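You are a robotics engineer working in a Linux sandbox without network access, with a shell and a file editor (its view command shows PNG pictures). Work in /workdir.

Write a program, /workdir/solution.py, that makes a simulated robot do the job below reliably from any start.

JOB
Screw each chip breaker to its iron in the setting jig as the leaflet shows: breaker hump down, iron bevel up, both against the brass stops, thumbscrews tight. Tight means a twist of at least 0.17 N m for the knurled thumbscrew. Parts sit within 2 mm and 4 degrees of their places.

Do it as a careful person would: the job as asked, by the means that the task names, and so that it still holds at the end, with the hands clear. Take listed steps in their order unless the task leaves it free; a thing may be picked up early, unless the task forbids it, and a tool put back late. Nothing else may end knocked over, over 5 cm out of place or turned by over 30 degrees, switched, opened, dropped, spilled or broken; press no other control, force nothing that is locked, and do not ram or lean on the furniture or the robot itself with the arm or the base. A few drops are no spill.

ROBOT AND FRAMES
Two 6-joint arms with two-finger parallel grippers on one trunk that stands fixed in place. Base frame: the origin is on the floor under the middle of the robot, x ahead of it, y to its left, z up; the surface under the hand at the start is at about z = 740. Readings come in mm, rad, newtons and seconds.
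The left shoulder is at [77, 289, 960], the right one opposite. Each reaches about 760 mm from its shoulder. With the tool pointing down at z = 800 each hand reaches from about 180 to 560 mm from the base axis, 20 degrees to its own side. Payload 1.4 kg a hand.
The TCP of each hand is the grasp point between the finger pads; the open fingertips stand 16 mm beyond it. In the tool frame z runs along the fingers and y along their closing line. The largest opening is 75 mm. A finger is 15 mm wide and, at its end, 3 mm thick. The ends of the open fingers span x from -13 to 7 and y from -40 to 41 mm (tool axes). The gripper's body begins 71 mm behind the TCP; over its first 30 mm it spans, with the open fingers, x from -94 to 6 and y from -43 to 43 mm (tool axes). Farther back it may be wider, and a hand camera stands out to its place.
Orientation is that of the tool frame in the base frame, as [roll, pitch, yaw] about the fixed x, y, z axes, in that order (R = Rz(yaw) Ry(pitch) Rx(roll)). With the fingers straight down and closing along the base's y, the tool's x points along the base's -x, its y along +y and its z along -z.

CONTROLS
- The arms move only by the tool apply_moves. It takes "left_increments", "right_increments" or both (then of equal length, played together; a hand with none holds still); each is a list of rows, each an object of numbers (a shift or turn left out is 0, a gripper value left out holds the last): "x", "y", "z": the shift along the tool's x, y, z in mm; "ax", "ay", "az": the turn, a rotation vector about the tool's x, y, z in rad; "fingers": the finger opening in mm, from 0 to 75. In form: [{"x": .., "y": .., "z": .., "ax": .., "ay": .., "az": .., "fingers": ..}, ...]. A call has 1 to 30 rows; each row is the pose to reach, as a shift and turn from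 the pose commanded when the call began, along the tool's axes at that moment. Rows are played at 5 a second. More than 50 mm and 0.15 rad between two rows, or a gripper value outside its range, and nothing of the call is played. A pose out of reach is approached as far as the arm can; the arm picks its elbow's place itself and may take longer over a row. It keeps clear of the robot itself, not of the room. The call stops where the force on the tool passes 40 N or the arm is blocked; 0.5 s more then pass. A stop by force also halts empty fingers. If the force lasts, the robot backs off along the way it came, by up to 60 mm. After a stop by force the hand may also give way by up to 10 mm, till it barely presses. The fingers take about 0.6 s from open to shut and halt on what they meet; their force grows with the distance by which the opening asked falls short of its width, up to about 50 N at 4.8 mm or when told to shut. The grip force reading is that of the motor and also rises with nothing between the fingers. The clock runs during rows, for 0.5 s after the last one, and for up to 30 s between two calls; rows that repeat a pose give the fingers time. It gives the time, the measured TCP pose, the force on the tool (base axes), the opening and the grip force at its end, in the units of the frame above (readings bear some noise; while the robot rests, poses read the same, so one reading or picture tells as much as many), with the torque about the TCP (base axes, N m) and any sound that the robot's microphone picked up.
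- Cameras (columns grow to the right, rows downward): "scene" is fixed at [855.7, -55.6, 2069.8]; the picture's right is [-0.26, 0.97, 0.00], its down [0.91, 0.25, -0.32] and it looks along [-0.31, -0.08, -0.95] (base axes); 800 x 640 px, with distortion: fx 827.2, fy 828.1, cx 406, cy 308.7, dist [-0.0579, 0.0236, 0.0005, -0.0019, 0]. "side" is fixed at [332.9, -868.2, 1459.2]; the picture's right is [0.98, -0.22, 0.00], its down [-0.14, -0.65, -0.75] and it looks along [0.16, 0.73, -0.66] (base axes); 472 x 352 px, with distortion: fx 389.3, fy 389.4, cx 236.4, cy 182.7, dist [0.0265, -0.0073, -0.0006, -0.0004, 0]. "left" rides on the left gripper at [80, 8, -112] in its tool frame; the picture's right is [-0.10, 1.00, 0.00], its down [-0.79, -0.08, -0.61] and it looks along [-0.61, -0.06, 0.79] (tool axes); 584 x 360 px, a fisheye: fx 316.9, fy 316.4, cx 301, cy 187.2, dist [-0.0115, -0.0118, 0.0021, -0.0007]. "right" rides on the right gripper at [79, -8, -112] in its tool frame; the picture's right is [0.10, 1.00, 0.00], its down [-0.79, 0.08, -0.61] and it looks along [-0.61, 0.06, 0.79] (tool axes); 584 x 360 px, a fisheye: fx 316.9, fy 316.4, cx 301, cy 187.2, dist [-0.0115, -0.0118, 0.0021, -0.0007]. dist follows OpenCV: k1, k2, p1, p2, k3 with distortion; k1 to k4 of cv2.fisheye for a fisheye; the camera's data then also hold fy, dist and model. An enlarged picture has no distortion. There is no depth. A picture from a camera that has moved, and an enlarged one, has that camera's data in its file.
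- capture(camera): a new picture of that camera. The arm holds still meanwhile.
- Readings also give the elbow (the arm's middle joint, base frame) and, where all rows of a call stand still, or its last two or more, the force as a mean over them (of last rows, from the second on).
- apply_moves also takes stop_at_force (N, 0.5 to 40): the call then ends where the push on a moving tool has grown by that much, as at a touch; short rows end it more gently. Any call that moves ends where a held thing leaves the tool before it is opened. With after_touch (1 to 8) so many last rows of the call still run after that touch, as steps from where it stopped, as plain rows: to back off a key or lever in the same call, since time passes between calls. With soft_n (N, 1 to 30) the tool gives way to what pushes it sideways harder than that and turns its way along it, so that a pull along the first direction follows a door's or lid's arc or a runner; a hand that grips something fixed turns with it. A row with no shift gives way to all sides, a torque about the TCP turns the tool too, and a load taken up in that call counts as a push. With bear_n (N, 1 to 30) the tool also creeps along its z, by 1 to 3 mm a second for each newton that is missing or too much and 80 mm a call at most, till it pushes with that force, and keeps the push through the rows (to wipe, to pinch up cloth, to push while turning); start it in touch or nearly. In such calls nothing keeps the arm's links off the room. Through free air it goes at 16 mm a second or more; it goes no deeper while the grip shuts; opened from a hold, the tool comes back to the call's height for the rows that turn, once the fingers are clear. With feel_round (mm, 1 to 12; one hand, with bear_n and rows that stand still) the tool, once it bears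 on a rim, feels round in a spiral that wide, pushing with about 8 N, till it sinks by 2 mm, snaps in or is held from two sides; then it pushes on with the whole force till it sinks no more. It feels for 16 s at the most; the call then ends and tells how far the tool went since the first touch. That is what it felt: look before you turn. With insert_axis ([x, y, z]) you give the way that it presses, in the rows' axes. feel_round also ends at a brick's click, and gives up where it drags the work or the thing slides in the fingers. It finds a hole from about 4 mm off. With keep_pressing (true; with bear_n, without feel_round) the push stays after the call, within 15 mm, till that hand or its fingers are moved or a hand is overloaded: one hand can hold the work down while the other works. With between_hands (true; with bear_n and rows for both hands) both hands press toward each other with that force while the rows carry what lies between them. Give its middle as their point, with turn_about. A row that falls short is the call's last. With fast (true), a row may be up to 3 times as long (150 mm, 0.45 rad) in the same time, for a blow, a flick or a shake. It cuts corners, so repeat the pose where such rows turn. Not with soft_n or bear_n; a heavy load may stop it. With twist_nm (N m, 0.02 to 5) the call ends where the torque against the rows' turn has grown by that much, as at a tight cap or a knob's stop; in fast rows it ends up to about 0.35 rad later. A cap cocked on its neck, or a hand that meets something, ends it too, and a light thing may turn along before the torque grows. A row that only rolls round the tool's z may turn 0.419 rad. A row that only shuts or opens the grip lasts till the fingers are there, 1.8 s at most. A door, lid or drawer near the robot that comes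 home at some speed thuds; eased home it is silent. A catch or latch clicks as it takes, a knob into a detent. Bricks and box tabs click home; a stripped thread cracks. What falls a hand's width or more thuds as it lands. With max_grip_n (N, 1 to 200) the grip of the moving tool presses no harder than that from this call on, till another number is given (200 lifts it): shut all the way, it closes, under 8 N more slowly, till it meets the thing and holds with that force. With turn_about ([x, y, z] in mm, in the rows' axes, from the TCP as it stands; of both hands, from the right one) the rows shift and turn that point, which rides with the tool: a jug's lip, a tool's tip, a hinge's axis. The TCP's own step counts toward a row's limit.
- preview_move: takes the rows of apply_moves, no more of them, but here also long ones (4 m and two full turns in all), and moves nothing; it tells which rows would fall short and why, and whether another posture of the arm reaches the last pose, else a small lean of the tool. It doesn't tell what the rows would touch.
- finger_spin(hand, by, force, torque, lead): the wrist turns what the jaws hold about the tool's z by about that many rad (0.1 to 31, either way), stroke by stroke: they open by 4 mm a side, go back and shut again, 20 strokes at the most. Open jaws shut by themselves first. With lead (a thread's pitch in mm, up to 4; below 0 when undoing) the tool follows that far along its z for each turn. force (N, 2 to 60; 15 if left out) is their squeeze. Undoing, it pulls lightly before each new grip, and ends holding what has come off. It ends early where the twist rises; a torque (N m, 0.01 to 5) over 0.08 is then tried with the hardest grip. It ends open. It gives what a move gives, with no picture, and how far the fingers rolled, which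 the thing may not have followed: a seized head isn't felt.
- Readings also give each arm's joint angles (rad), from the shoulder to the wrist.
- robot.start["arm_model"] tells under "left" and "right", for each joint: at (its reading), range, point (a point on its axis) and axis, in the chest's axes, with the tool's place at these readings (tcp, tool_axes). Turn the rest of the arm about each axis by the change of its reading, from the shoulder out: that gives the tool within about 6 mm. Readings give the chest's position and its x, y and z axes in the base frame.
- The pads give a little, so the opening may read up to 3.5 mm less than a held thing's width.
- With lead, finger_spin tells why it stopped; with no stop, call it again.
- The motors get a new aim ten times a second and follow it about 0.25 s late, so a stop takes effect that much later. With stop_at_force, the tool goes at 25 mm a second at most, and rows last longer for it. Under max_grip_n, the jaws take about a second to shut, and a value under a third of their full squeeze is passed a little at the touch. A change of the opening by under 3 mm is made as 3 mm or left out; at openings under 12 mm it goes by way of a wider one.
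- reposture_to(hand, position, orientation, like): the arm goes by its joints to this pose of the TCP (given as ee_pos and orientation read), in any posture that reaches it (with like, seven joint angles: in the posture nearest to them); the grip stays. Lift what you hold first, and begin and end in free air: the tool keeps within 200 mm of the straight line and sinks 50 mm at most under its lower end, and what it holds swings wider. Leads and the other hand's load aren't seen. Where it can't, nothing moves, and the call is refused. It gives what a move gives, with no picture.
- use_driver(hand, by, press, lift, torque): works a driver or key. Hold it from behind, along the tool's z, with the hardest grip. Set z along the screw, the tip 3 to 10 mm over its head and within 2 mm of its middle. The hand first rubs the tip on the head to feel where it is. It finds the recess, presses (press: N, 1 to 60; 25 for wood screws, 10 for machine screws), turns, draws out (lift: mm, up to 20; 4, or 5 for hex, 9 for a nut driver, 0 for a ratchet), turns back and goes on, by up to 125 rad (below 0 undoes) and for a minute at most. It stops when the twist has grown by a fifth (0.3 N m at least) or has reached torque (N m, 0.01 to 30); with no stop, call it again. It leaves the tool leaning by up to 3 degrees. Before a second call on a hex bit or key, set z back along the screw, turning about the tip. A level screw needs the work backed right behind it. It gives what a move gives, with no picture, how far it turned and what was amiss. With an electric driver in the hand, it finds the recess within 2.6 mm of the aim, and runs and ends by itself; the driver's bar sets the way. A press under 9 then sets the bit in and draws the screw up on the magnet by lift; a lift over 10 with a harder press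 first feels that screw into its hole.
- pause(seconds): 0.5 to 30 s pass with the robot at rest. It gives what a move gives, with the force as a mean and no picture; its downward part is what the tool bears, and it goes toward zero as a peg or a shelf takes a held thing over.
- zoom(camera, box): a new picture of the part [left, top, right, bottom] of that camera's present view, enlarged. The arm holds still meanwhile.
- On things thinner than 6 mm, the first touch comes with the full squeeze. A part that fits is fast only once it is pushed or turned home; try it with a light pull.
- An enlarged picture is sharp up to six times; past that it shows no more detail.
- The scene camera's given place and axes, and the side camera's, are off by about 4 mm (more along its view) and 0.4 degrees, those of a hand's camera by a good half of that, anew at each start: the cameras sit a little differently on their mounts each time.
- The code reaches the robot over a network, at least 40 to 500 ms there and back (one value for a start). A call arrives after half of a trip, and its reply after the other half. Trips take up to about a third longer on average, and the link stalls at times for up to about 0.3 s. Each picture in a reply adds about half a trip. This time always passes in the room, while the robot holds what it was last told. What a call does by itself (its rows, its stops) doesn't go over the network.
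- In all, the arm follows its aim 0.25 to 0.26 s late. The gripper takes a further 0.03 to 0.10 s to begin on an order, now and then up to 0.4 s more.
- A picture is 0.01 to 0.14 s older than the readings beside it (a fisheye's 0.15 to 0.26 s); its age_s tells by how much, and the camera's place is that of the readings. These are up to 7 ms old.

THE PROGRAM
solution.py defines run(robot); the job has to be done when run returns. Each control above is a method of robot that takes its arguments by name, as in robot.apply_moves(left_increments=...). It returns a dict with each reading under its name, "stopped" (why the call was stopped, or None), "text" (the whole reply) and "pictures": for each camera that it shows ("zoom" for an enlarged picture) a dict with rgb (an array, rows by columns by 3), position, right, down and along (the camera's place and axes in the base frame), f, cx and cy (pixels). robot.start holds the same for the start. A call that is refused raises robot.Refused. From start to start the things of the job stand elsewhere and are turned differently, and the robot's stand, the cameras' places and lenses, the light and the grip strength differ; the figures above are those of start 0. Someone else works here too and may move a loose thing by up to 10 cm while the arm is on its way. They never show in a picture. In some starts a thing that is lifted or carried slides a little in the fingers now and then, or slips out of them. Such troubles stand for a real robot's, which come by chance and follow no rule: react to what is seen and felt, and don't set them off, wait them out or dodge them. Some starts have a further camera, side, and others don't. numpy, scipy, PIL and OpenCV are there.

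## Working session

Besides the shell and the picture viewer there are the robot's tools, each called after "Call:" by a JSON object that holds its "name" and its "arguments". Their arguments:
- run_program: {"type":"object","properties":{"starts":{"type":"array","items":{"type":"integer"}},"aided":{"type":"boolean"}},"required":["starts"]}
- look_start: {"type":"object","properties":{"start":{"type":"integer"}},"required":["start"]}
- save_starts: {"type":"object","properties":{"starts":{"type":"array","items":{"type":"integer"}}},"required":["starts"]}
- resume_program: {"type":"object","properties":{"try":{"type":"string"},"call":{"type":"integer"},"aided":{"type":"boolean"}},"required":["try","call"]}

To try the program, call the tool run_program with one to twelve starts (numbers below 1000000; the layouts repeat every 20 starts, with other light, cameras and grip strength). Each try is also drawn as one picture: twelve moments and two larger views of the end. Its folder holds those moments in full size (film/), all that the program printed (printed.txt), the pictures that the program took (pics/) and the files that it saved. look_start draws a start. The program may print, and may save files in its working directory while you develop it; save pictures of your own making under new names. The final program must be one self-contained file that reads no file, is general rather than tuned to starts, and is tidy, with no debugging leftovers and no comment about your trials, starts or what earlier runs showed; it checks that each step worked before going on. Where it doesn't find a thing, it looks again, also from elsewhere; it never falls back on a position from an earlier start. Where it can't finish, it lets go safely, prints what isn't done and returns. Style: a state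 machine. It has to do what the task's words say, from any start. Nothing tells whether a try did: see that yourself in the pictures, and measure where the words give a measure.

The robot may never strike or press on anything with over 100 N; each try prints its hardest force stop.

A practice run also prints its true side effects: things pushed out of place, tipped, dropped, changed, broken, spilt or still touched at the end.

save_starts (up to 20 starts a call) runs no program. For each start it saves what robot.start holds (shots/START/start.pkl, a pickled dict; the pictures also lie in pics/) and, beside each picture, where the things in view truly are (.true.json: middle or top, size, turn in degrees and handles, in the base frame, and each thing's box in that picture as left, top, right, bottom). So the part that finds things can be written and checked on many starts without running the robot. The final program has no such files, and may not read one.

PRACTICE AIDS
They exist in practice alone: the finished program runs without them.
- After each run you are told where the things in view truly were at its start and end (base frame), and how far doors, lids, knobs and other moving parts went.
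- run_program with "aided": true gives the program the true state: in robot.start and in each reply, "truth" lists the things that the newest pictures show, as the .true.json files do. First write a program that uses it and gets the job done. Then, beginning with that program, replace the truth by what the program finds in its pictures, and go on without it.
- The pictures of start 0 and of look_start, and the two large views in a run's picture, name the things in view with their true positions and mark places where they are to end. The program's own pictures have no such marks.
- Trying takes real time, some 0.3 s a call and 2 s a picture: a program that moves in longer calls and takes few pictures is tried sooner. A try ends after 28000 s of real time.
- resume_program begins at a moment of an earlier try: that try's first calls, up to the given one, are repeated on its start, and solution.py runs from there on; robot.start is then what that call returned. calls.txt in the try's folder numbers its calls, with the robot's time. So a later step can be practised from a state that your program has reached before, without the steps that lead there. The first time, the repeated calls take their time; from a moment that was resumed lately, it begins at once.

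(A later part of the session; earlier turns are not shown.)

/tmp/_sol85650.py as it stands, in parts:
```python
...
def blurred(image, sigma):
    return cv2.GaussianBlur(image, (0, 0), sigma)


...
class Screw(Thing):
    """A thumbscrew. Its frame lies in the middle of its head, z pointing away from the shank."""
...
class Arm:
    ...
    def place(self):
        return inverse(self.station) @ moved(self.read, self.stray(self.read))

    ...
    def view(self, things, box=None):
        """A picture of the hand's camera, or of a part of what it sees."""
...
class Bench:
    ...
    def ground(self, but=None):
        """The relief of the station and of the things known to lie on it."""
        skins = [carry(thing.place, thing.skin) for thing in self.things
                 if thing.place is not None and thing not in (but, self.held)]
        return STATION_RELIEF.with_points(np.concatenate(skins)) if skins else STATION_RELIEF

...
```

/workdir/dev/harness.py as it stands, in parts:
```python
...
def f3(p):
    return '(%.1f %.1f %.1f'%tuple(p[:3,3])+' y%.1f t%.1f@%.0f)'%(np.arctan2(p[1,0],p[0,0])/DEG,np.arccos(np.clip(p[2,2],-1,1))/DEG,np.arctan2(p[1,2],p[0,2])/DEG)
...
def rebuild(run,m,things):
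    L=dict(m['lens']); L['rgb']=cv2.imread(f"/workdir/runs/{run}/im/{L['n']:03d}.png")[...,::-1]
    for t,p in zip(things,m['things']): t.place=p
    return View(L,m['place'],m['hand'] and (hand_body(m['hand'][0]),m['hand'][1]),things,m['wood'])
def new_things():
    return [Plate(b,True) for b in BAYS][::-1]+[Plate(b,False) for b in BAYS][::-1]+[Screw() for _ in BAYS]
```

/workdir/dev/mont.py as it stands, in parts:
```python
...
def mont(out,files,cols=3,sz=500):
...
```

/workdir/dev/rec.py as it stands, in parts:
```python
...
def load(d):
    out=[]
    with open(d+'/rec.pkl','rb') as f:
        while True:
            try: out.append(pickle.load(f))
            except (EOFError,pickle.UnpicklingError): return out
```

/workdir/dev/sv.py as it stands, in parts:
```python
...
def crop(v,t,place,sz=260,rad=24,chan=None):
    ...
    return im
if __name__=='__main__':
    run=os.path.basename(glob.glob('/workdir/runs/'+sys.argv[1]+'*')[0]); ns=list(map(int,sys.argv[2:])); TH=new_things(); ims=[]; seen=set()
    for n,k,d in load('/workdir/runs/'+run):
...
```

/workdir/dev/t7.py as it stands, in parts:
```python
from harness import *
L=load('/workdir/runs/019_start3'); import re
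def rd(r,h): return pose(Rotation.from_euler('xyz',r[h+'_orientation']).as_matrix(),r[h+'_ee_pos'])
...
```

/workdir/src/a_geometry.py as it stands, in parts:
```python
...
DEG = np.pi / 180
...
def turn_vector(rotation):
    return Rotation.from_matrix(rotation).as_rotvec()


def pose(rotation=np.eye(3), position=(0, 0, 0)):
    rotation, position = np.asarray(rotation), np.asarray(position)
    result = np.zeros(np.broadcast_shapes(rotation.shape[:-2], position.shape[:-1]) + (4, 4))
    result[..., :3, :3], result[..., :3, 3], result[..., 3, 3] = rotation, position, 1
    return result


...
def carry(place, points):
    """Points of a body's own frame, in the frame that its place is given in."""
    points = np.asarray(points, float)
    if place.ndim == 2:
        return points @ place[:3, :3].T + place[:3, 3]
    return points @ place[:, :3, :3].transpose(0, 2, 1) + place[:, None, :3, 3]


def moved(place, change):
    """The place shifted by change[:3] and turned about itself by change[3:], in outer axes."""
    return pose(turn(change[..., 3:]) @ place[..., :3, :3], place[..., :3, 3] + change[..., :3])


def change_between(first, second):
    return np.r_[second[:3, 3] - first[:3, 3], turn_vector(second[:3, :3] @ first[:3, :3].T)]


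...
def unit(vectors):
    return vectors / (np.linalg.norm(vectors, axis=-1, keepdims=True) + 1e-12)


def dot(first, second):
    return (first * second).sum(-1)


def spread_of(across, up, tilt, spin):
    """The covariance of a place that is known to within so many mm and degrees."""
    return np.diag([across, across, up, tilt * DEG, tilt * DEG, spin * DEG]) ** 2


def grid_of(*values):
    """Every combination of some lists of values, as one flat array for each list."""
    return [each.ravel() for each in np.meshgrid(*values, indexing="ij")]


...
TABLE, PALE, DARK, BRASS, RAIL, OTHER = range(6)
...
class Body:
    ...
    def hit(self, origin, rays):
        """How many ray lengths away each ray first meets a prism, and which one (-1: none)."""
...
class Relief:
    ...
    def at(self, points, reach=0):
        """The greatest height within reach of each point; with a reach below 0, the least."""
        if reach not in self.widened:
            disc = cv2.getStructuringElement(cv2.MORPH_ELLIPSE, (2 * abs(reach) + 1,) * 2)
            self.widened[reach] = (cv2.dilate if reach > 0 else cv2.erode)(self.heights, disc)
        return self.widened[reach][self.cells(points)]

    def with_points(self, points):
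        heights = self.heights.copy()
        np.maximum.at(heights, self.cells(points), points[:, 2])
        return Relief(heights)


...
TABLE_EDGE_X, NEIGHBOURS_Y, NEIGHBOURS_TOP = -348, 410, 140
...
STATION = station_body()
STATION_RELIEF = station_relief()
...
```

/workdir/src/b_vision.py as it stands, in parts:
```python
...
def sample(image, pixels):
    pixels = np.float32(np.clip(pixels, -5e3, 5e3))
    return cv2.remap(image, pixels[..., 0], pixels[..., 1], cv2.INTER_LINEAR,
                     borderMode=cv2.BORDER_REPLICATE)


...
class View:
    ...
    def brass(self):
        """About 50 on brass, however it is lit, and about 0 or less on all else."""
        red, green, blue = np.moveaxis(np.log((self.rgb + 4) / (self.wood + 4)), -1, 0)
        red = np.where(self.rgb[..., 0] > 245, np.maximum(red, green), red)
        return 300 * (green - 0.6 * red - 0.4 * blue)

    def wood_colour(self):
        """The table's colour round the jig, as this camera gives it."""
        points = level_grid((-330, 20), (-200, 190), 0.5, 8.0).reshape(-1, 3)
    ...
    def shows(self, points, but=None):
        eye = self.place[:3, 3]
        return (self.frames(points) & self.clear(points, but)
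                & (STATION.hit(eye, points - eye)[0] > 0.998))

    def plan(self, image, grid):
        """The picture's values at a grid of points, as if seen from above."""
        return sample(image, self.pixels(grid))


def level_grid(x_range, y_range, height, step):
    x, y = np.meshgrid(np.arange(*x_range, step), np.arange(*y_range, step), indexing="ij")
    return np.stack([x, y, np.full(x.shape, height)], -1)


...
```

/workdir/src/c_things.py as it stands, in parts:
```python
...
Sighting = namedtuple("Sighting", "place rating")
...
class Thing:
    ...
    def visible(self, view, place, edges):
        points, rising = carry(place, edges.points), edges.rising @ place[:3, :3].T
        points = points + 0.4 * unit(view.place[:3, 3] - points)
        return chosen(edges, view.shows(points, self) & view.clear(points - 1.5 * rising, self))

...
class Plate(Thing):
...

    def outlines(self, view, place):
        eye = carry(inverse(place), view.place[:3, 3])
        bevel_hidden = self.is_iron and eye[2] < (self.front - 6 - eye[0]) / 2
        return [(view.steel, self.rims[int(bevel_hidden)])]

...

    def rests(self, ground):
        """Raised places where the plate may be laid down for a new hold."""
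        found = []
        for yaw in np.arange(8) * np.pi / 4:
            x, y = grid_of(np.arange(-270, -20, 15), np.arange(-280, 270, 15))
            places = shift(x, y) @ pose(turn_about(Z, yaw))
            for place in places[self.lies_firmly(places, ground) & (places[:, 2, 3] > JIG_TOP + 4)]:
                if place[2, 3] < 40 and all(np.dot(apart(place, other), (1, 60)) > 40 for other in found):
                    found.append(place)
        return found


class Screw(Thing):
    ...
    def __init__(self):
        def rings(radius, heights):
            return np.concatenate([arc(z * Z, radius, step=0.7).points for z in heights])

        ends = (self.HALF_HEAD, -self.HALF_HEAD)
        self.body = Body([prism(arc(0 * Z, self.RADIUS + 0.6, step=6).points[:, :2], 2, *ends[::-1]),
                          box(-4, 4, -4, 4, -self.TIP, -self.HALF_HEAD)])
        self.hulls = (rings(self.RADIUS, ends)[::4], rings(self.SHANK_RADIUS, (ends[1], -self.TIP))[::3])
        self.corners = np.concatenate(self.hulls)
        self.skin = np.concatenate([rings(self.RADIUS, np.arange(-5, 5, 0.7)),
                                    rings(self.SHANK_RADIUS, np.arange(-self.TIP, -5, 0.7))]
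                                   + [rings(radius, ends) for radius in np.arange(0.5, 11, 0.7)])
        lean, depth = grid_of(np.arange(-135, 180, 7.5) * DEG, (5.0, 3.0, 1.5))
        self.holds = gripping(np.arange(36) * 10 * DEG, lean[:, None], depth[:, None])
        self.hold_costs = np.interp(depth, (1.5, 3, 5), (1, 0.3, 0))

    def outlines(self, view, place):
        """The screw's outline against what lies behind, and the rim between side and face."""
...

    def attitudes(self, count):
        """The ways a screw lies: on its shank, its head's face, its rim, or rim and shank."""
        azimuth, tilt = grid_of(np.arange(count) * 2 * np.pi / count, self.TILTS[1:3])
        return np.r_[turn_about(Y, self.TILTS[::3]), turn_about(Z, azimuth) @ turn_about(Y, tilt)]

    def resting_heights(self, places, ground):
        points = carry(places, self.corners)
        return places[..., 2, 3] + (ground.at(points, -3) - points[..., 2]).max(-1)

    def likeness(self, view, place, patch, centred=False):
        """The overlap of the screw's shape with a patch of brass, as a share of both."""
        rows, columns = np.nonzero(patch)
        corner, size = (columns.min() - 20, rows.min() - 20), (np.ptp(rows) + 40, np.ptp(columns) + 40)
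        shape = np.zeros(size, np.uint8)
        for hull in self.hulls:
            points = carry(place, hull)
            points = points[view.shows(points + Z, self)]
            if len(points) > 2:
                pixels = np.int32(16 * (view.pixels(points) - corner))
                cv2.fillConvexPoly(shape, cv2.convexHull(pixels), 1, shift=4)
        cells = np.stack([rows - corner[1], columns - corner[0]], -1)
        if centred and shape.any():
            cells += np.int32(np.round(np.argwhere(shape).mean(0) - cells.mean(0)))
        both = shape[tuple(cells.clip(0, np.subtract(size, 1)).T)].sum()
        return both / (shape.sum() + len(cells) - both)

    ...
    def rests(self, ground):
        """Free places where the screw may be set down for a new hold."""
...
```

View /workdir/v/s.png

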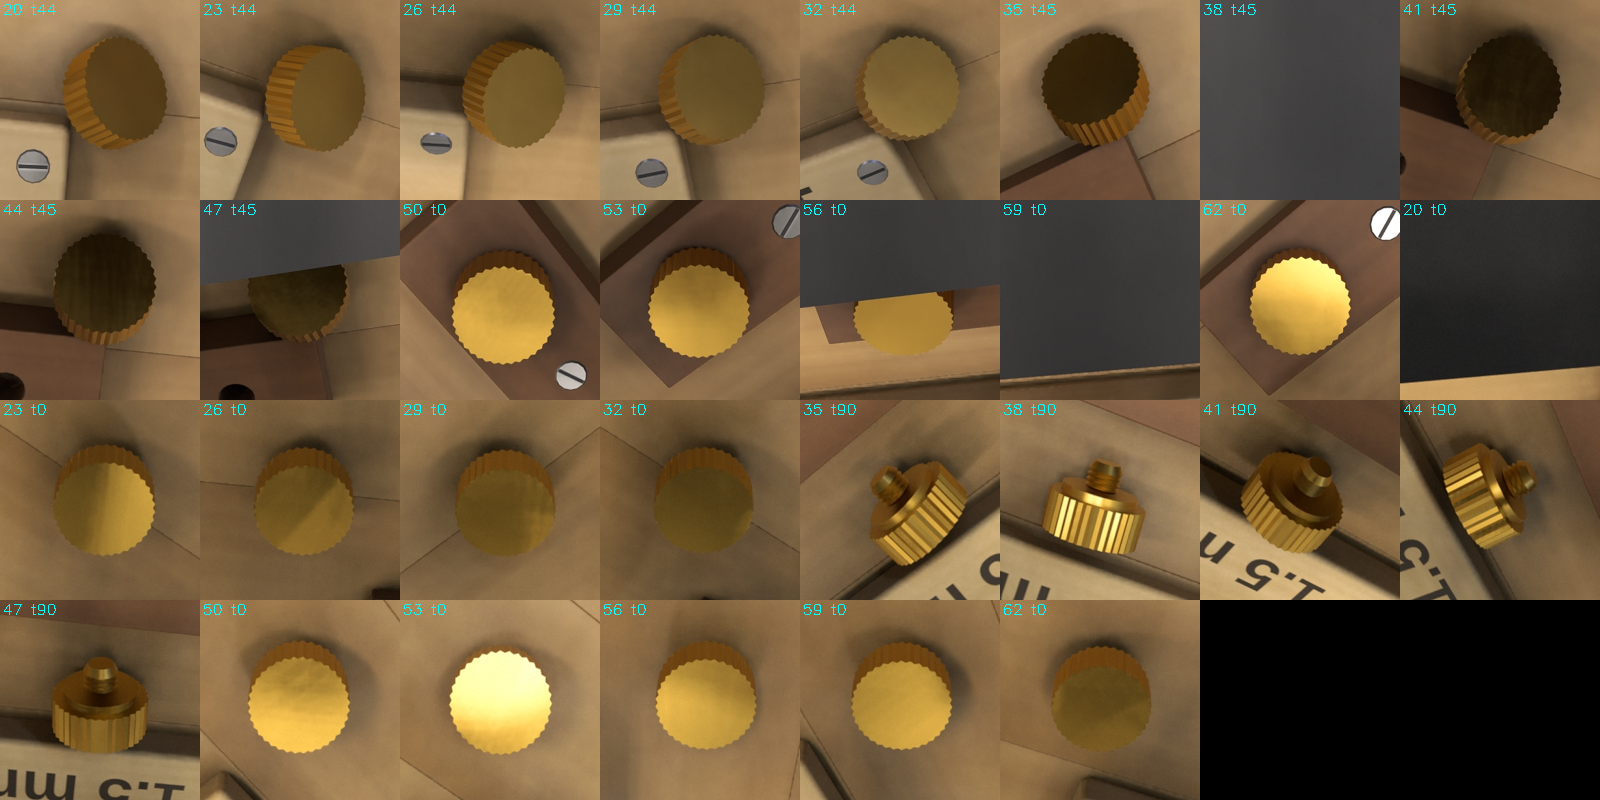

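```bash
cd /workdir; head -20 runs/020_start21/log.txt; head -12 runs/020_start90/log.txt
```

```text
[0 0] GET_BEARINGS
[3 8]   sighting wide I any (-115.7 -268.3 19.0 y90.0 t0.0@-93) r0.99 true(-115 -270 17 y90 t0 top19)
[3 8]   sighting medium I any (-195.4 -271.6 19.0 y90.0 t0.0@-91) r1.00 true(-195 -273 17 y90 t0 top19)
[3 8]   sighting narrow I any (-26.5 -266.7 19.0 y86.9 t0.0@-94) r1.00 true(-25 -268 17 y87 t0 top19)
[3 8]   sighting wide B any (-205.1 239.1 19.0 y90.0 t0.0@90) r1.00 true(-205 240 16 y90 t0 top18)
[3 8]   sighting medium B any (-25.4 239.6 19.0 y89.9 t0.0@165) r1.00 true(-25 240 16 y90 t0 top18)
[3 8]   sighting narrow B any (-115.2 239.3 19.0 y89.9 t0.0@92) r1.00 true(-115 240 16 y90 t0 top18)
[5 16]   learn l ok 736 0.81 [6.9 6.6 2.2] [-0.6 -0.6  2.1] (-176 73 164 yaw-28 lean21 cant-0)
[7 18]   learn l ok 682 0.78 [0.8 0.1 0.4] [-0.2  0.  -0.1] (-166 160 117 yaw-15 lean20 cant-0)
[7 18] TROUBLE get_bearings no hand can be brought to look there
[7 18] RECOVER
[7 18] GET_BEARINGS
[12 31]   learn l ok 730 0.81 [0.8 1.  0.1] [ 0.2 -0.1  0.1] (-175 78 162 yaw-45 lean20 cant0)
[14 34]   learn l ok 673 0.77 [-0.7 -0.8  0.1] [-0.1  0.2 -0.2] (-169 158 118 yaw-16 lean20 cant-0)
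[14 34] TROUBLE get_bearings no hand can be brought to look there
[14 34] RECOVER
[14 34] GET_BEARINGS
[19 46]   learn l ok 705 0.81 [-0.1  0.3 -0. ] [ 0.2 -0.1  0.2] (-183 66 162 yaw-30 lean20 cant-0)
[21 49]   learn l ok 615 0.82 [1.1 0.3 0.5] [ 0.1  0.1 -0.1] (-156 177 117 yaw-45 lean20 cant0)
[21 49] TROUBLE get_bearings no hand can be brought to look there
[0 0] GET_BEARINGS
[3 8]   sighting wide I any (-115.6 -267.7 19.0 y90.0 t0.1@-93) r1.00 true(-115 -270 17 y90 t0 top19)
[3 8]   sighting medium I any (-192.6 -257.2 19.0 y87.9 t0.0@-95) r1.00 true(-192 -259 17 y88 t0 top19)
[3 8]   sighting narrow I any (-26.4 -267.6 19.0 y89.9 t0.0@-89) r1.00 true(-25 -270 17 y90 t0 top19)
[3 8]   sighting wide B any (-205.2 238.2 19.0 y89.9 t0.0@86) r0.96 true(-205 240 16 y90 t0 top18)
[3 8]   sighting medium B any (-25.6 239.5 19.0 y89.9 t0.0@154) r1.00 true(-25 240 16 y90 t0 top18)
[3 8]   sighting narrow B any (-115.4 238.9 19.0 y89.9 t0.0@92) r0.99 true(-115 240 16 y90 t0 top18)
[3 8] TROUBLE get_bearings no hand can be brought to look there
[3 8] RECOVER
[3 8] GET_BEARINGS
[4 8] TROUBLE get_bearings no hand can be brought to look there
[4 8] RECOVER
```

```bash
cd /workdir; cat > dev/t12.py <<'E'
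from sv import *
TH=new_things()
def items():
  out=[]
  for run in ('020_start45','020_start69'):
    for n,k,d in load('/workdir/runs/'+run):
        if k=='data': out.append((run,n,d['zoom'],6+d['screw'],d['zoom']['things'][6+d['screw']]))
  seen=set()
  for n,k,d in load('/workdir/runs/019_start3'):
    if k in('measure','sighting') and d['thing']>=6 and d['view']['lens'].get('dist') is None and n not in seen and d['view']['hand']:
        seen.add(n); out.append(('019_start3',n,d['view'],d['thing'],d['start'] if k=='measure' else d['near']))
  return out
if __name__=='__main__':
  I=items(); print(len(I),[i[1] for i in I[30:]]); ims=[]
  for run,n,m,ti,p in [I[i] for i in (0,4,5,7,10,14,16,18,20,22,26)]+I[30:][:13]:
    v=rebuild(run,m,TH); sc=v.lens['f']/np.linalg.norm(p[:3,3]-v.place[:3,3])
    L=np.log(v.brightness+10); d=blurred(L,0.12*sc)-blurred(L,0.45*sc); rough=np.sqrt(blurred(d*d,0.6*sc))
    a=crop(v,None,p,sz=130,rad=22); cv2.putText(a,f"{n}",(2,14),0,.5,(255,255,0),1)
    ims.append(np.vstack([a,crop(v,None,p,sz=130,rad=22,chan=np.float32(v.brass)),crop(v,None,p,sz=130,rad=22,chan=np.float32(rough*1000-32))]))
  mont('/workdir/v/s.png',ims,12,390)
E
cd dev; python3 t12.py
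```

```text
85 [224, 227, 230, 240, 245, 258, 261, 264, 274, 291, 297, 302, 307, 310, 317, 320, 326, 334, 338, 343, 346, 349, 354, 357, 362, 369, 374, 377, 383, 399, 402, 405, 408, 415, 420, 423, 426, 429, 432, 435, 439, 443, 446, 449, 455, 458, 461, 464, 474, 485, 501, 504, 507, 516, 521]
```

View /workdir/v/s.png

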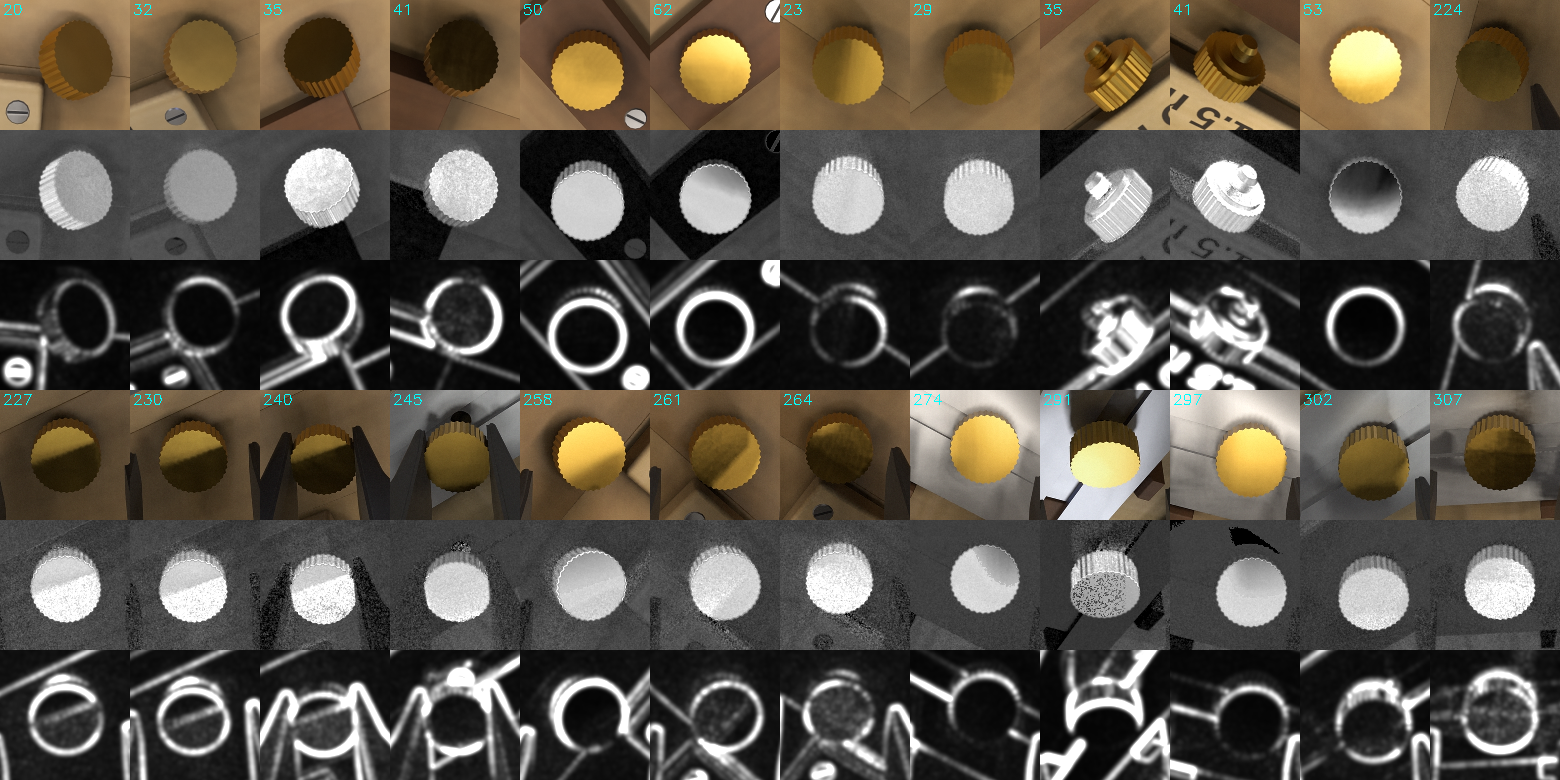

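```bash
cd /workdir; cp -r src old/src_ctx3; python3 - <<'E'
s=open('src/b_vision.py').read()
s=s.replace('''        red = np.where(self.rgb[..., 0] > 245, np.maximum(red, green), red)
        return 300 * (green - 0.6 * red - 0.4 * blue)
''','''        red = np.where(self.rgb[..., 0] > 245, np.maximum(red, green), red)
        brass = 300 * (green - 0.6 * red - 0.4 * blue)
        glare = np.minimum(self.rgb[..., 1] - self.rgb[..., 2], 50)
        return np.where(self.rgb[..., 1] > 235, np.maximum(brass, glare), brass)
''')
s=s.replace('''def level_grid(''','''class Portrait:
    """What a view shows round a spot, redrawn to one scale as by a camera aimed straight at it."""

    SCALE, HALF = 4, 30

    def __init__(self, view, spot, but):
        self.eye, ray = view.place[:3, 3], spot - view.place[:3, 3]
        across = unit(np.cross(view.place[:3, 1], ray))
        self.axes = np.array([np.cross(unit(ray), across), across, unit(ray)])
        self.distance = np.linalg.norm(ray)
        span = (-self.HALF, self.HALF)
        grid = spot + level_grid(span, span, 0.0, 1 / self.SCALE) @ self.axes
        self.colours = np.dstack([view.plan(view.brass, grid).clip(-10, 60),
                                  100 * np.log(view.plan(view.rgb, grid) + 15)])
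        front = grid[::self.SCALE, ::self.SCALE]
        front = front + 9 * unit(self.eye - front)
        shown = view.shows(front.reshape(-1, 3), but).reshape(front.shape[:2])
        self.shown = cv2.resize(np.float32(shown), grid.shape[:2])
        self.softened = {}

    def pixels(self, points):
        local = (points - self.eye) @ self.axes.T
        return self.SCALE * (self.HALF + self.distance * local[..., 1::-1] / local[..., 2:])

    def steps(self, starts, ends, width):
        """Across some lines: the steps in brass and in colour, and the length that is in view."""
        if width not in self.softened:
            self.softened[width] = blurred(self.colours, 0.7 * width * self.SCALE)
        starts, ends = self.pixels(starts), self.pixels(ends)
        middles, left = (starts + ends) / 2, unit(ends - starts)[..., ::-1] * (1, -1) * width * self.SCALE
        step = sample(self.softened[width], middles + left) - sample(self.softened[width], middles - left)
        length = np.linalg.norm(ends - starts, axis=-1) / self.SCALE * sample(self.shown, middles)
        return step[..., 0], np.linalg.norm(step[..., 1:], axis=-1), length


def level_grid(''')
open('src/b_vision.py','w').write(s)

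s=open('src/c_things.py').read()
a=s.index('    def outlines(self, view, place):\n        """The screw'); b=s.index('    def attitudes(')
s=s[:a]+s[b:]
a=s.index('    def likeness('); b=s.index('    def rests(self, ground):\n        """Free')
s=s[:a]+'''    def outline(self):
        """The lines seen of a screw from its +x side and above, each with the brass on its left."""
        def half(radius, z, first, count=14):
            angles = (first + np.linspace(0, 180, count + 1)) * DEG
            return np.stack([radius * np.cos(angles), radius * np.sin(angles), z + 0 * angles], -1)

        def flank(radius, top, bottom):
            arch = half(radius, bottom, -90, int(radius * 1.3))
            return np.r_[np.linspace(arch[0] + (top - bottom) * Z, arch[0], 4, endpoint=False), arch,
                         np.linspace(arch[-1], arch[-1] + (top - bottom) * Z, 5)[1:]]

        top, bottom = self.HALF_HEAD, -self.HALF_HEAD
        chains = (half(self.RADIUS, top, 90), flank(self.RADIUS, top, bottom), half(self.RADIUS, top, -90),
                  flank(self.SHANK_RADIUS, bottom, -self.TIP))
        return (np.concatenate([np.stack([chain[:-1], chain[1:]]) for chain in chains], 1),
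                np.concatenate([[index] * (len(chain) - 1) for index, chain in enumerate(chains)]))

    def evidence(self, portrait, places, width):
        """How well a portrait bears out each place: in mm of outline, and as a share of it."""
        middle, axis = places[:, :3, 3], places[:, :3, 2]
        sight = unit(portrait.eye - middle)
        rise = dot(axis, sight)[:, None]
        up = axis * np.sign(rise)
        across = unit(np.cross(up, sight))
        shank = self.parts == 3
        lines = np.where((shank & (rise < 0))[..., None], -self.lines[:, None] * (1, 1, 1), self.lines[:, None])
        starts, ends = middle[:, None] + lines @ np.stack([np.cross(across, up), across, up], 1)
        brass, colour, length = portrait.steps(starts, ends, width)
        x, y, z = self.lines.mean(0).T
        slant = np.sqrt(1 - rise ** 2) / (abs(rise) + 1e-6)
        on_head = shank & (np.hypot(x + (-self.HALF_HEAD - z) * slant, y) < self.RADIUS)
        length *= ~(on_head & (rise > 0))
        colour = colour / (colour + 12)
        seen = np.where((self.parts == 2) | on_head, colour, 0.75 * brass / (abs(brass) + 8) + 0.35 * colour)
        return (length * (seen - 0.4)).sum(1), (length * seen).sum(1) / np.maximum(length.sum(1), 40)

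    def best_place(self, portrait, places, spread, doubt):
        """Breeds places from the likeliest so far, by ever smaller changes drawn from a spread."""
        chance, root = np.random.default_rng(0), np.linalg.cholesky(spread)
        for step, width in enumerate((1.5, 1.0, 1.0, 0.6, 0.6, 0.45, 0.45, 0.45)):
            scores = self.evidence(portrait, places, width)[0] - doubt(places)
            best = places[np.argsort(-scores)[:25]]
            changes = 0.8 * 0.7 ** step * chance.normal(size=(250, 6)) @ root.T
            places = np.r_[best, moved(np.repeat(best, 10, 0), changes)]
        return Sighting(best[0], self.evidence(portrait, best[:1], 0.45)[1][0])

    def measure(self, view, start, spread):
        """The screw's place by its outline, where the start is known to within a spread."""
        def doubt(places):
            changes = change_between(start, places)
            return 0.5 * dot(changes @ np.linalg.inv(spread), changes)

        changes = np.random.default_rng(0).normal(size=(600, 6)) @ np.linalg.cholesky(spread).T
        return self.best_place(Portrait(view, start[:3, 3], self), moved(start, changes), spread, doubt)

    def spots(self, view, ground):
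        """Where patches of brass of about a screw's size lie that aren't accounted for."""
        mask = cv2.morphologyEx(np.uint8(blurred(view.brass, 1.0) > 22), cv2.MORPH_OPEN, np.ones((3, 3)))
        _, _, stats, middles = cv2.connectedComponentsWithStats(mask)
        eye = view.place[:3, 3]
        known = [each.place[:3, 3] for each in view.things
                 if isinstance(each, Screw) and each is not self and each.place is not None]
        for area, middle in zip(stats[1:, cv2.CC_STAT_AREA], middles[1:]):
            ray = view.ray(middle)
            line = eye + np.outer((np.arange(55.0, 3, -1) - eye[2]) / min(ray[2], -0.1), ray)
            spot = line[np.argmax(line[:, 2] <= ground.at(line, -3) + 12)]
            area = area * (np.linalg.norm(spot - eye) / view.lens["f"]) ** 2
            if (80 < area < 1400 and TABLE_EDGE_X < spot[0] < 60 and abs(spot[1]) < NEIGHBOURS_Y
                    and STATION.stuff[STATION.hit(eye, ray[None])[1][0]] != BRASS
                    and all(np.linalg.norm(line - each, axis=1).min() > 12 for each in known)):
                yield spot

    def sighting(self, view, ground, near):
        """The best match of the screw in a view, lying in any way near a place."""
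        def doubt(places):
            tilts = np.arccos(places[:, 2, 2].clip(-1, 1))
            odd = abs(tilts[:, None] - self.TILTS).min(1) / (2.5 * DEG)
            afloat = (places[:, 2, 3] - self.resting_heights(places, ground)) / 1.0
            return np.log(1 + odd ** 2) + 1.5 * np.log(1 + afloat ** 2)

        portrait = Portrait(view, near[:3, 3], self)
        spots = near[:3, 3] + level_grid((-8, 9), (-8, 9), 0.0, 2.0).reshape(-1, 3) @ portrait.axes
        attitudes = np.r_[self.attitudes(16), near[None, :3, :3]]
        places = pose(attitudes[:, None], spots).reshape(-1, 4, 4)
        rays = places[:, :3, 3] - portrait.eye
        rise = self.resting_heights(places, ground) - places[:, 2, 3]
        places[:, :3, 3] += rays * (rise / rays[:, 2])[:, None]
        upright = places[:, 2, 2] > 0.99
        found = [self.best_place(portrait, places[keep], spread_of(1.5, 1, 5, 10), doubt)
                 for keep in (upright, ~upright)]
        return max(found, key=lambda each: self.evidence(portrait, each.place[None], 0.45)[0]
                   - doubt(each.place[None]))

'''+s[b:]
s=s.replace('''        lean, depth = grid_of(np.arange(-135''','''        self.lines, self.parts = self.outline()
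        lean, depth = grid_of(np.arange(-135''')
s=s.replace('''        self.hulls = (rings(self.RADIUS, ends)[::4], rings(self.SHANK_RADIUS, (ends[1], -self.TIP))[::3])
        self.corners = np.concatenate(self.hulls)
''','''        self.corners = np.r_[rings(self.RADIUS, ends)[::7], rings(self.SHANK_RADIUS, [-self.TIP])[::4]]
''')
open('src/c_things.py','w').write(s)
s=open('src/a_geometry.py').read()
s=s.replace('''    return np.r_[second[:3, 3] - first[:3, 3], turn_vector(second[:3, :3] @ first[:3, :3].T)]''','''    return np.concatenate([second[..., :3, 3] - first[:3, 3],
                           turn_vector(second[..., :3, :3] @ first[:3, :3].T)], -1)''')
open('src/a_geometry.py','w').write(s)
E
cat > dev/sv.py <<'E'
from harness import *
def screw_lines(t,eye,place):
    m,ax=place[:3,3],place[:3,2]; sight=unit(eye-m); r=ax@sight; up=ax*np.sign(r); ac=unit(np.cross(up,sight))
    L=t.lines.copy()
    if r<0: L[:,t.parts==3]*=-1
    return (m+L@np.stack([np.cross(ac,up),ac,up])).mean(0)
def crop(v,t,place,sz=260,rad=24,chan=None):
    c=v.pixels(place[:3,3]); h=rad*v.lens['f']/np.linalg.norm(place[:3,3]-v.place[:3,3]); k=sz/(2*h)
    M=np.array([[k,0,sz/2-k*c[0]],[0,k,sz/2-k*c[1]]])
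    src=v.lens['rgb'][...,::-1].copy() if chan is None else cv2.cvtColor(np.uint8(np.clip(80+2.5*chan,0,255)),cv2.COLOR_GRAY2BGR)
    im=cv2.warpAffine(src,M,(sz,sz),flags=cv2.INTER_CUBIC)
    def dots(P,col):
        for u in v.pixels(P)@M[:,:2].T+M[:,2]: cv2.circle(im,(int(u[0]*16),int(u[1]*16)),14,col,-1,cv2.LINE_AA,4)
    if isinstance(t,Screw):
        P=screw_lines(t,v.place[:3,3],place); dots(P[t.parts<2],(0,255,0)); dots(P[t.parts==2],(255,0,255)); dots(P[t.parts==3],(255,200,0))
    elif t is not None:
        for ch,e in t.outlines(v,place): dots(carry(place,t.visible(v,place,e).points),(0,255,0))
    return im
if __name__=='__main__':
    run=os.path.basename(glob.glob('/workdir/runs/'+sys.argv[1]+'*')[0]); ns=list(map(int,sys.argv[2:])); TH=new_things(); ims=[]; seen=set()
    for n,k,d in load('/workdir/runs/'+run):
        if k in('measure','sighting') and n in ns and d['result'][0] is not None:
            key=(n,*np.round(d['result'][0][:2,3]/15))
            if key in seen: continue
            seen.add(key); v=rebuild(run,d['view'],TH); t=TH[d['thing']]; p=d['result'][0]; rad=26 if isinstance(t,Screw) else 90
            a=crop(v,t,p,rad=rad,sz=260 if rad<50 else 400); cv2.putText(a,f"{n} r{d['result'][1]:.2f}",(2,14),0,.5,(255,255,0),1); ims.append(a)
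    mont('/workdir/v/s.png',ims,min(len(ims),5 if rad<50 else 3),260 if rad<50 else 400)
E
cat > dev/t13.py <<'E'
from t12 import *
I=items(); ims=[]; sel=I[int(sys.argv[1]):int(sys.argv[2])]; t0=time.time()
for run,n,m,ti,p in sel:
    v=rebuild(run,m,TH); S=TH[ti]
    skins=[carry(t.place,t.skin) for t in TH[:6] if t.place is not None]; g=STATION_RELIEF.with_points(np.concatenate(skins))
    if not v.shows(p[None,:3,3]+8*Z,S)[0]: continue
    r=S.sighting(v,g,pose(position=p[:3,3])); a=crop(v,S,r.place,sz=200,rad=22); cv2.putText(a,f"{n} r{r.rating:.2f} t{np.arccos(r.place[2,2])/DEG:.0f}",(2,14),0,.5,(255,255,0),1); ims.append(a)
    print(n,f3(r.place),'%.2f'%r.rating)
print(time.time()-t0); mont('/workdir/v/s.png',ims,8,200)
E
cd dev; python3 t13.py 0 30
```

```text
20 (-228.0 140.1 11.6 y152.4 t42.9@132) 0.82
23 (-228.3 140.1 11.7 y153.8 t43.1@134) 0.80
26 (-229.0 139.9 11.6 y144.9 t43.4@133) 0.83
29 (-228.0 139.7 11.3 y135.2 t42.9@133) 0.75
32 (-228.8 139.7 11.9 y130.5 t42.6@132) 0.75
35 (-296.9 68.1 11.3 y-177.7 t43.9@-179) 0.90
38 (-288.5 73.0 12.9 y179.7 t44.8@177) 0.06
41 (-297.3 68.7 11.5 y178.6 t44.3@-179) 0.85
44 (-297.3 68.5 11.9 y-162.4 t44.2@-178) 0.83
47 (-297.1 68.0 11.6 y-175.5 t42.9@179) 0.58
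50 (-269.9 -55.5 19.9 y13.0 t1.1@-125) 0.89
53 (-270.4 -57.4 20.1 y-3.4 t1.4@145) 0.90
56 (-269.2 -56.1 23.7 y-6.7 t47.5@-1) 0.56
59 (-264.9 -54.1 25.0 y163.7 t49.9@170) 0.24
62 (-270.0 -57.6 20.4 y4.1 t10.0@126) 0.91
20 (-270.5 161.6 11.1 y174.6 t46.2@176) 0.20
23 (-281.0 171.6 12.4 y-11.1 t1.3@-118) 0.83
26 (-280.2 171.8 12.4 y-5.5 t1.2@-160) 0.82
29 (-279.1 171.4 12.4 y6.3 t1.7@98) 0.80
32 (-280.8 171.6 12.4 y0.4 t1.3@-122) 0.79
35 (-229.6 4.3 11.5 y-169.2 t93.0@4) 0.80
38 (-230.1 4.3 11.4 y60.5 t85.6@6) 0.79
41 (-231.7 4.1 11.3 y150.9 t91.9@8) 0.82
44 (-231.9 2.8 11.4 y-130.4 t93.2@6) 0.78
47 (-230.7 4.3 11.1 y117.7 t91.1@5) 0.79
50 (-250.5 -146.8 12.3 y14.8 t1.1@-122) 0.86
53 (-250.0 -145.9 12.9 y-3.9 t5.3@-153) 0.89
56 (-251.5 -147.6 12.7 y-7.8 t1.9@-105) 0.87
59 (-251.0 -146.9 12.5 y16.4 t1.5@-104) 0.88
62 (-250.8 -146.0 12.5 y0.3 t1.1@-180) 0.80
4.512686252593994
```

View /workdir/v/s.png

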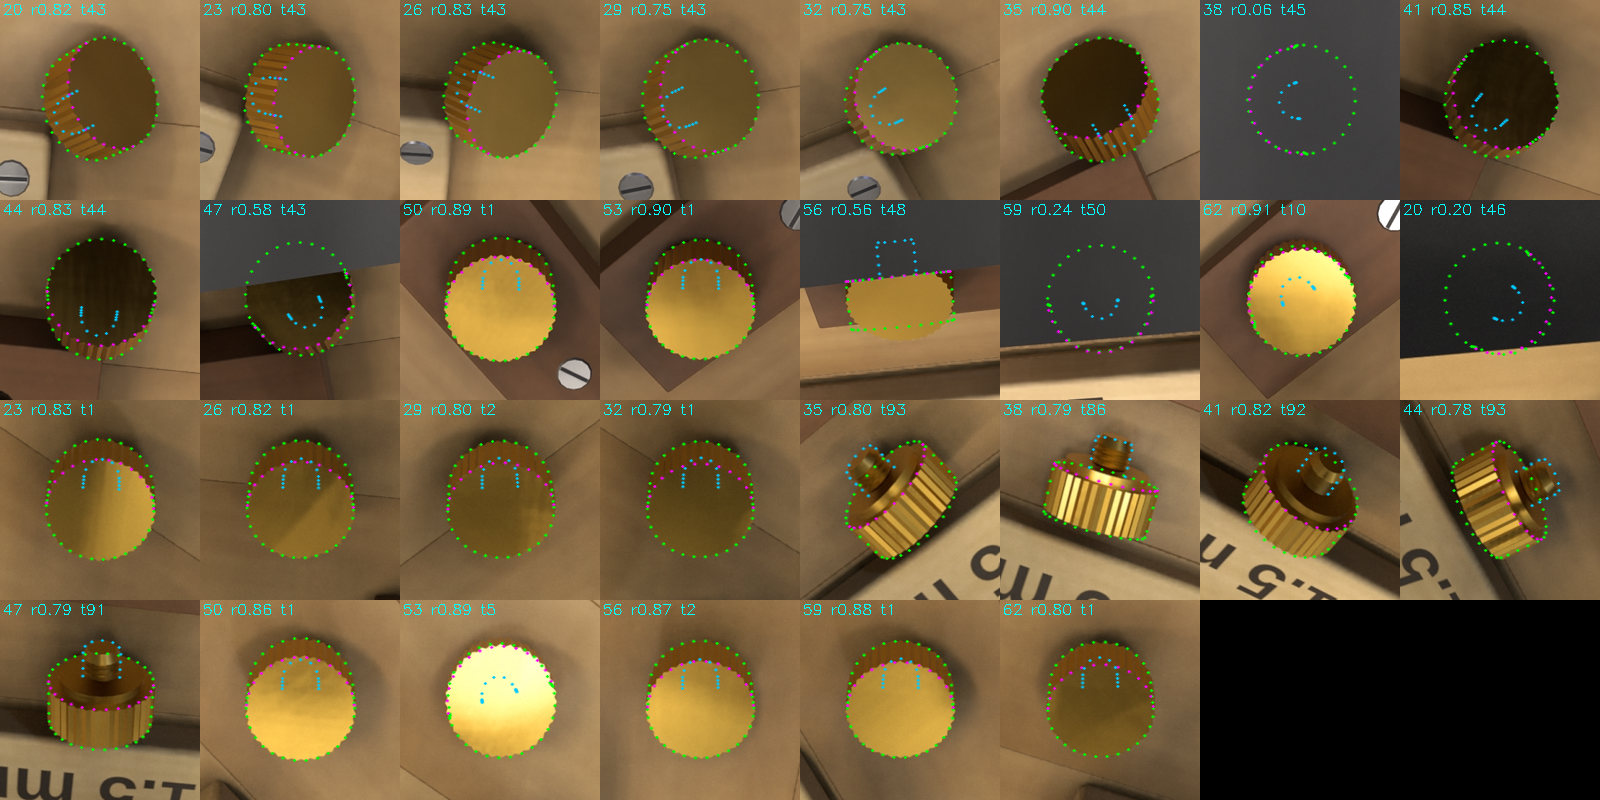

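```bash
cd /workdir/dev; python3 t13.py 30 70 | awk '{printf "%s | ", $0} NR%3==0{print ""}'; cat > t14.py <<'E'
from t12 import *
I=items()
for run,n,m,ti,p in I[:30]:
    v=rebuild(run,m,TH); J=Jof(int(run.split('start')[1])); e=v.place[:3,3]+J; d,_=DECK.hit(e,(p[:3,3]+J-e)[None]); print(n,'deck' if d[0]<1 else '-',end='; ')
print()
sel=[i for i in I if i[1] in ((50,53) if i[0].endswith('45') else (23,26,29,32,50,56,59,62) if i[0].endswith('69') else (224,227,230,258,261,264))]
for R in (10.9,11.05,11.2,11.35):
  o=[]
  for H in (4.4,4.7,5.0,5.3):
    tot=0
    for run,n,m,ti,p in sel:
        v=rebuild(run,m,TH); S=TH[ti]; Screw.RADIUS=R; Screw.HALF_HEAD=H; S.lines,S.parts=S.outline(); P=Portrait(v,p[:3,3],S)
        z=(19.7 if run.endswith('45') else 12.3)+5-H; ray=p[:3,3]-P.eye; c=p[:3,3]+ray*(z-p[2,3])/ray[2]
        ch=np.random.default_rng(0).normal(size=(500,6))*[3,3,.01,.0001,.0001,.0001]
        r=S.best_place(P,moved(pose(position=c),ch),spread_of(1.5,.01,.01,.01),lambda x:0); tot+=r.rating
    o.append(tot/len(sel))
  print(R,np.round(o,3).tolist())
E
python3 t14.py
```

```text
224 (-262.8 150.2 12.1 y9.9 t1.2@61) 0.83 | 227 (-262.9 150.5 12.5 y2.2 t1.7@104) 0.88 | 230 (-262.7 149.8 12.4 y11.6 t1.4@-147) 0.88 | 
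240 (-247.8 143.0 13.1 y-15.5 t10.9@22) 0.65 | 245 (-67.7 9.7 41.1 y-141.2 t43.7@-123) 0.81 | 258 (-234.4 -143.3 12.6 y-1.5 t1.5@-146) 0.88 | 
261 (-235.5 -143.0 12.6 y12.6 t1.6@-107) 0.85 | 264 (-236.0 -145.7 11.3 y-14.2 t1.2@-152) 0.80 | 274 (-73.4 -0.8 38.3 y3.6 t9.6@166) 0.86 | 
291 (-77.7 -0.8 35.9 y3.0 t0.8@9) 0.88 | 297 (-74.0 -1.8 37.8 y8.2 t12.4@96) 0.87 | 302 (-74.4 2.0 35.1 y-7.6 t2.3@-106) 0.81 | 
307 (-75.9 0.9 35.2 y-12.8 t2.0@-106) 0.85 | 310 (-75.8 0.9 35.4 y6.8 t1.8@-107) 0.86 | 317 (-74.1 15.7 42.0 y-87.4 t36.6@-85) 0.85 | 
320 (-77.7 98.7 40.9 y-55.7 t42.7@-61) 0.73 | 326 (-73.5 83.7 38.3 y-153.4 t89.3@-77) 0.69 | 334 (-81.9 78.5 42.0 y-85.0 t37.2@-88) 0.81 | 
338 (-78.1 81.8 41.0 y-128.9 t30.7@-123) 0.66 | 343 (-82.0 64.5 42.1 y62.4 t42.6@50) 0.59 | 346 (-75.0 81.8 40.8 y-121.1 t31.7@-118) 0.70 | 
349 (-76.6 80.0 41.7 y-106.7 t43.2@-121) 0.84 | 354 (-75.2 81.1 40.8 y-116.5 t46.0@-120) 0.82 | 357 (-73.8 79.6 40.4 y-127.4 t44.4@-131) 0.77 | 
362 (-73.2 75.4 42.5 y139.5 t44.3@135) 0.70 | 369 (-81.3 73.6 42.0 y-11.7 t9.2@-122) 0.72 | 374 (-82.3 76.3 43.1 y-65.7 t46.1@-54) 0.78 | 
377 (-76.7 74.3 41.5 y14.5 t13.7@-179) 0.79 | 383 (-231.9 -16.8 11.8 y174.3 t43.3@-176) 0.80 | 399 (-68.5 74.5 39.6 y-165.6 t45.6@171) 0.72 | 
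402 (-76.1 73.5 44.1 y125.4 t46.4@140) 0.77 | 405 (-83.1 73.3 42.0 y8.8 t6.8@-45) 0.80 | 408 (-82.2 74.0 43.3 y5.2 t17.9@-126) 0.84 | 
415 (-74.9 73.5 41.6 y-171.1 t33.4@173) 0.83 | 420 (-71.5 74.9 41.6 y162.1 t46.9@157) 0.64 | 423 (-76.3 79.2 39.7 y-154.3 t46.0@-152) 0.72 | 
426 (-82.3 81.4 40.9 y-103.9 t46.7@-83) 0.70 | 429 (-82.1 78.1 42.8 y-79.0 t46.7@-66) 0.71 | 432 (-81.4 81.5 40.6 y-86.9 t45.0@-93) 0.76 | 
435 (-84.2 79.5 39.4 y-79.8 t44.2@-64) 0.65 | 6.225700378417969 | 20 -; 23 -; 26 -; 29 -; 32 -; 35 -; 38 deck; 41 -; 44 -; 47 deck; 50 -; 53 -; 56 deck; 59 deck; 62 -; 20 deck; 23 -; 26 -; 29 -; 32 -; 35 -; 38 -; 41 -; 44 -; 47 -; 50 -; 53 -; 56 -; 59 -; 62 -; 
10.9 [0.802, 0.807, 0.807, 0.803]
11.05 [0.832, 0.834, 0.831, 0.824]
11.2 [0.846, 0.845, 0.84, 0.831]
11.35 [0.848, 0.845, 0.837, 0.825]
```

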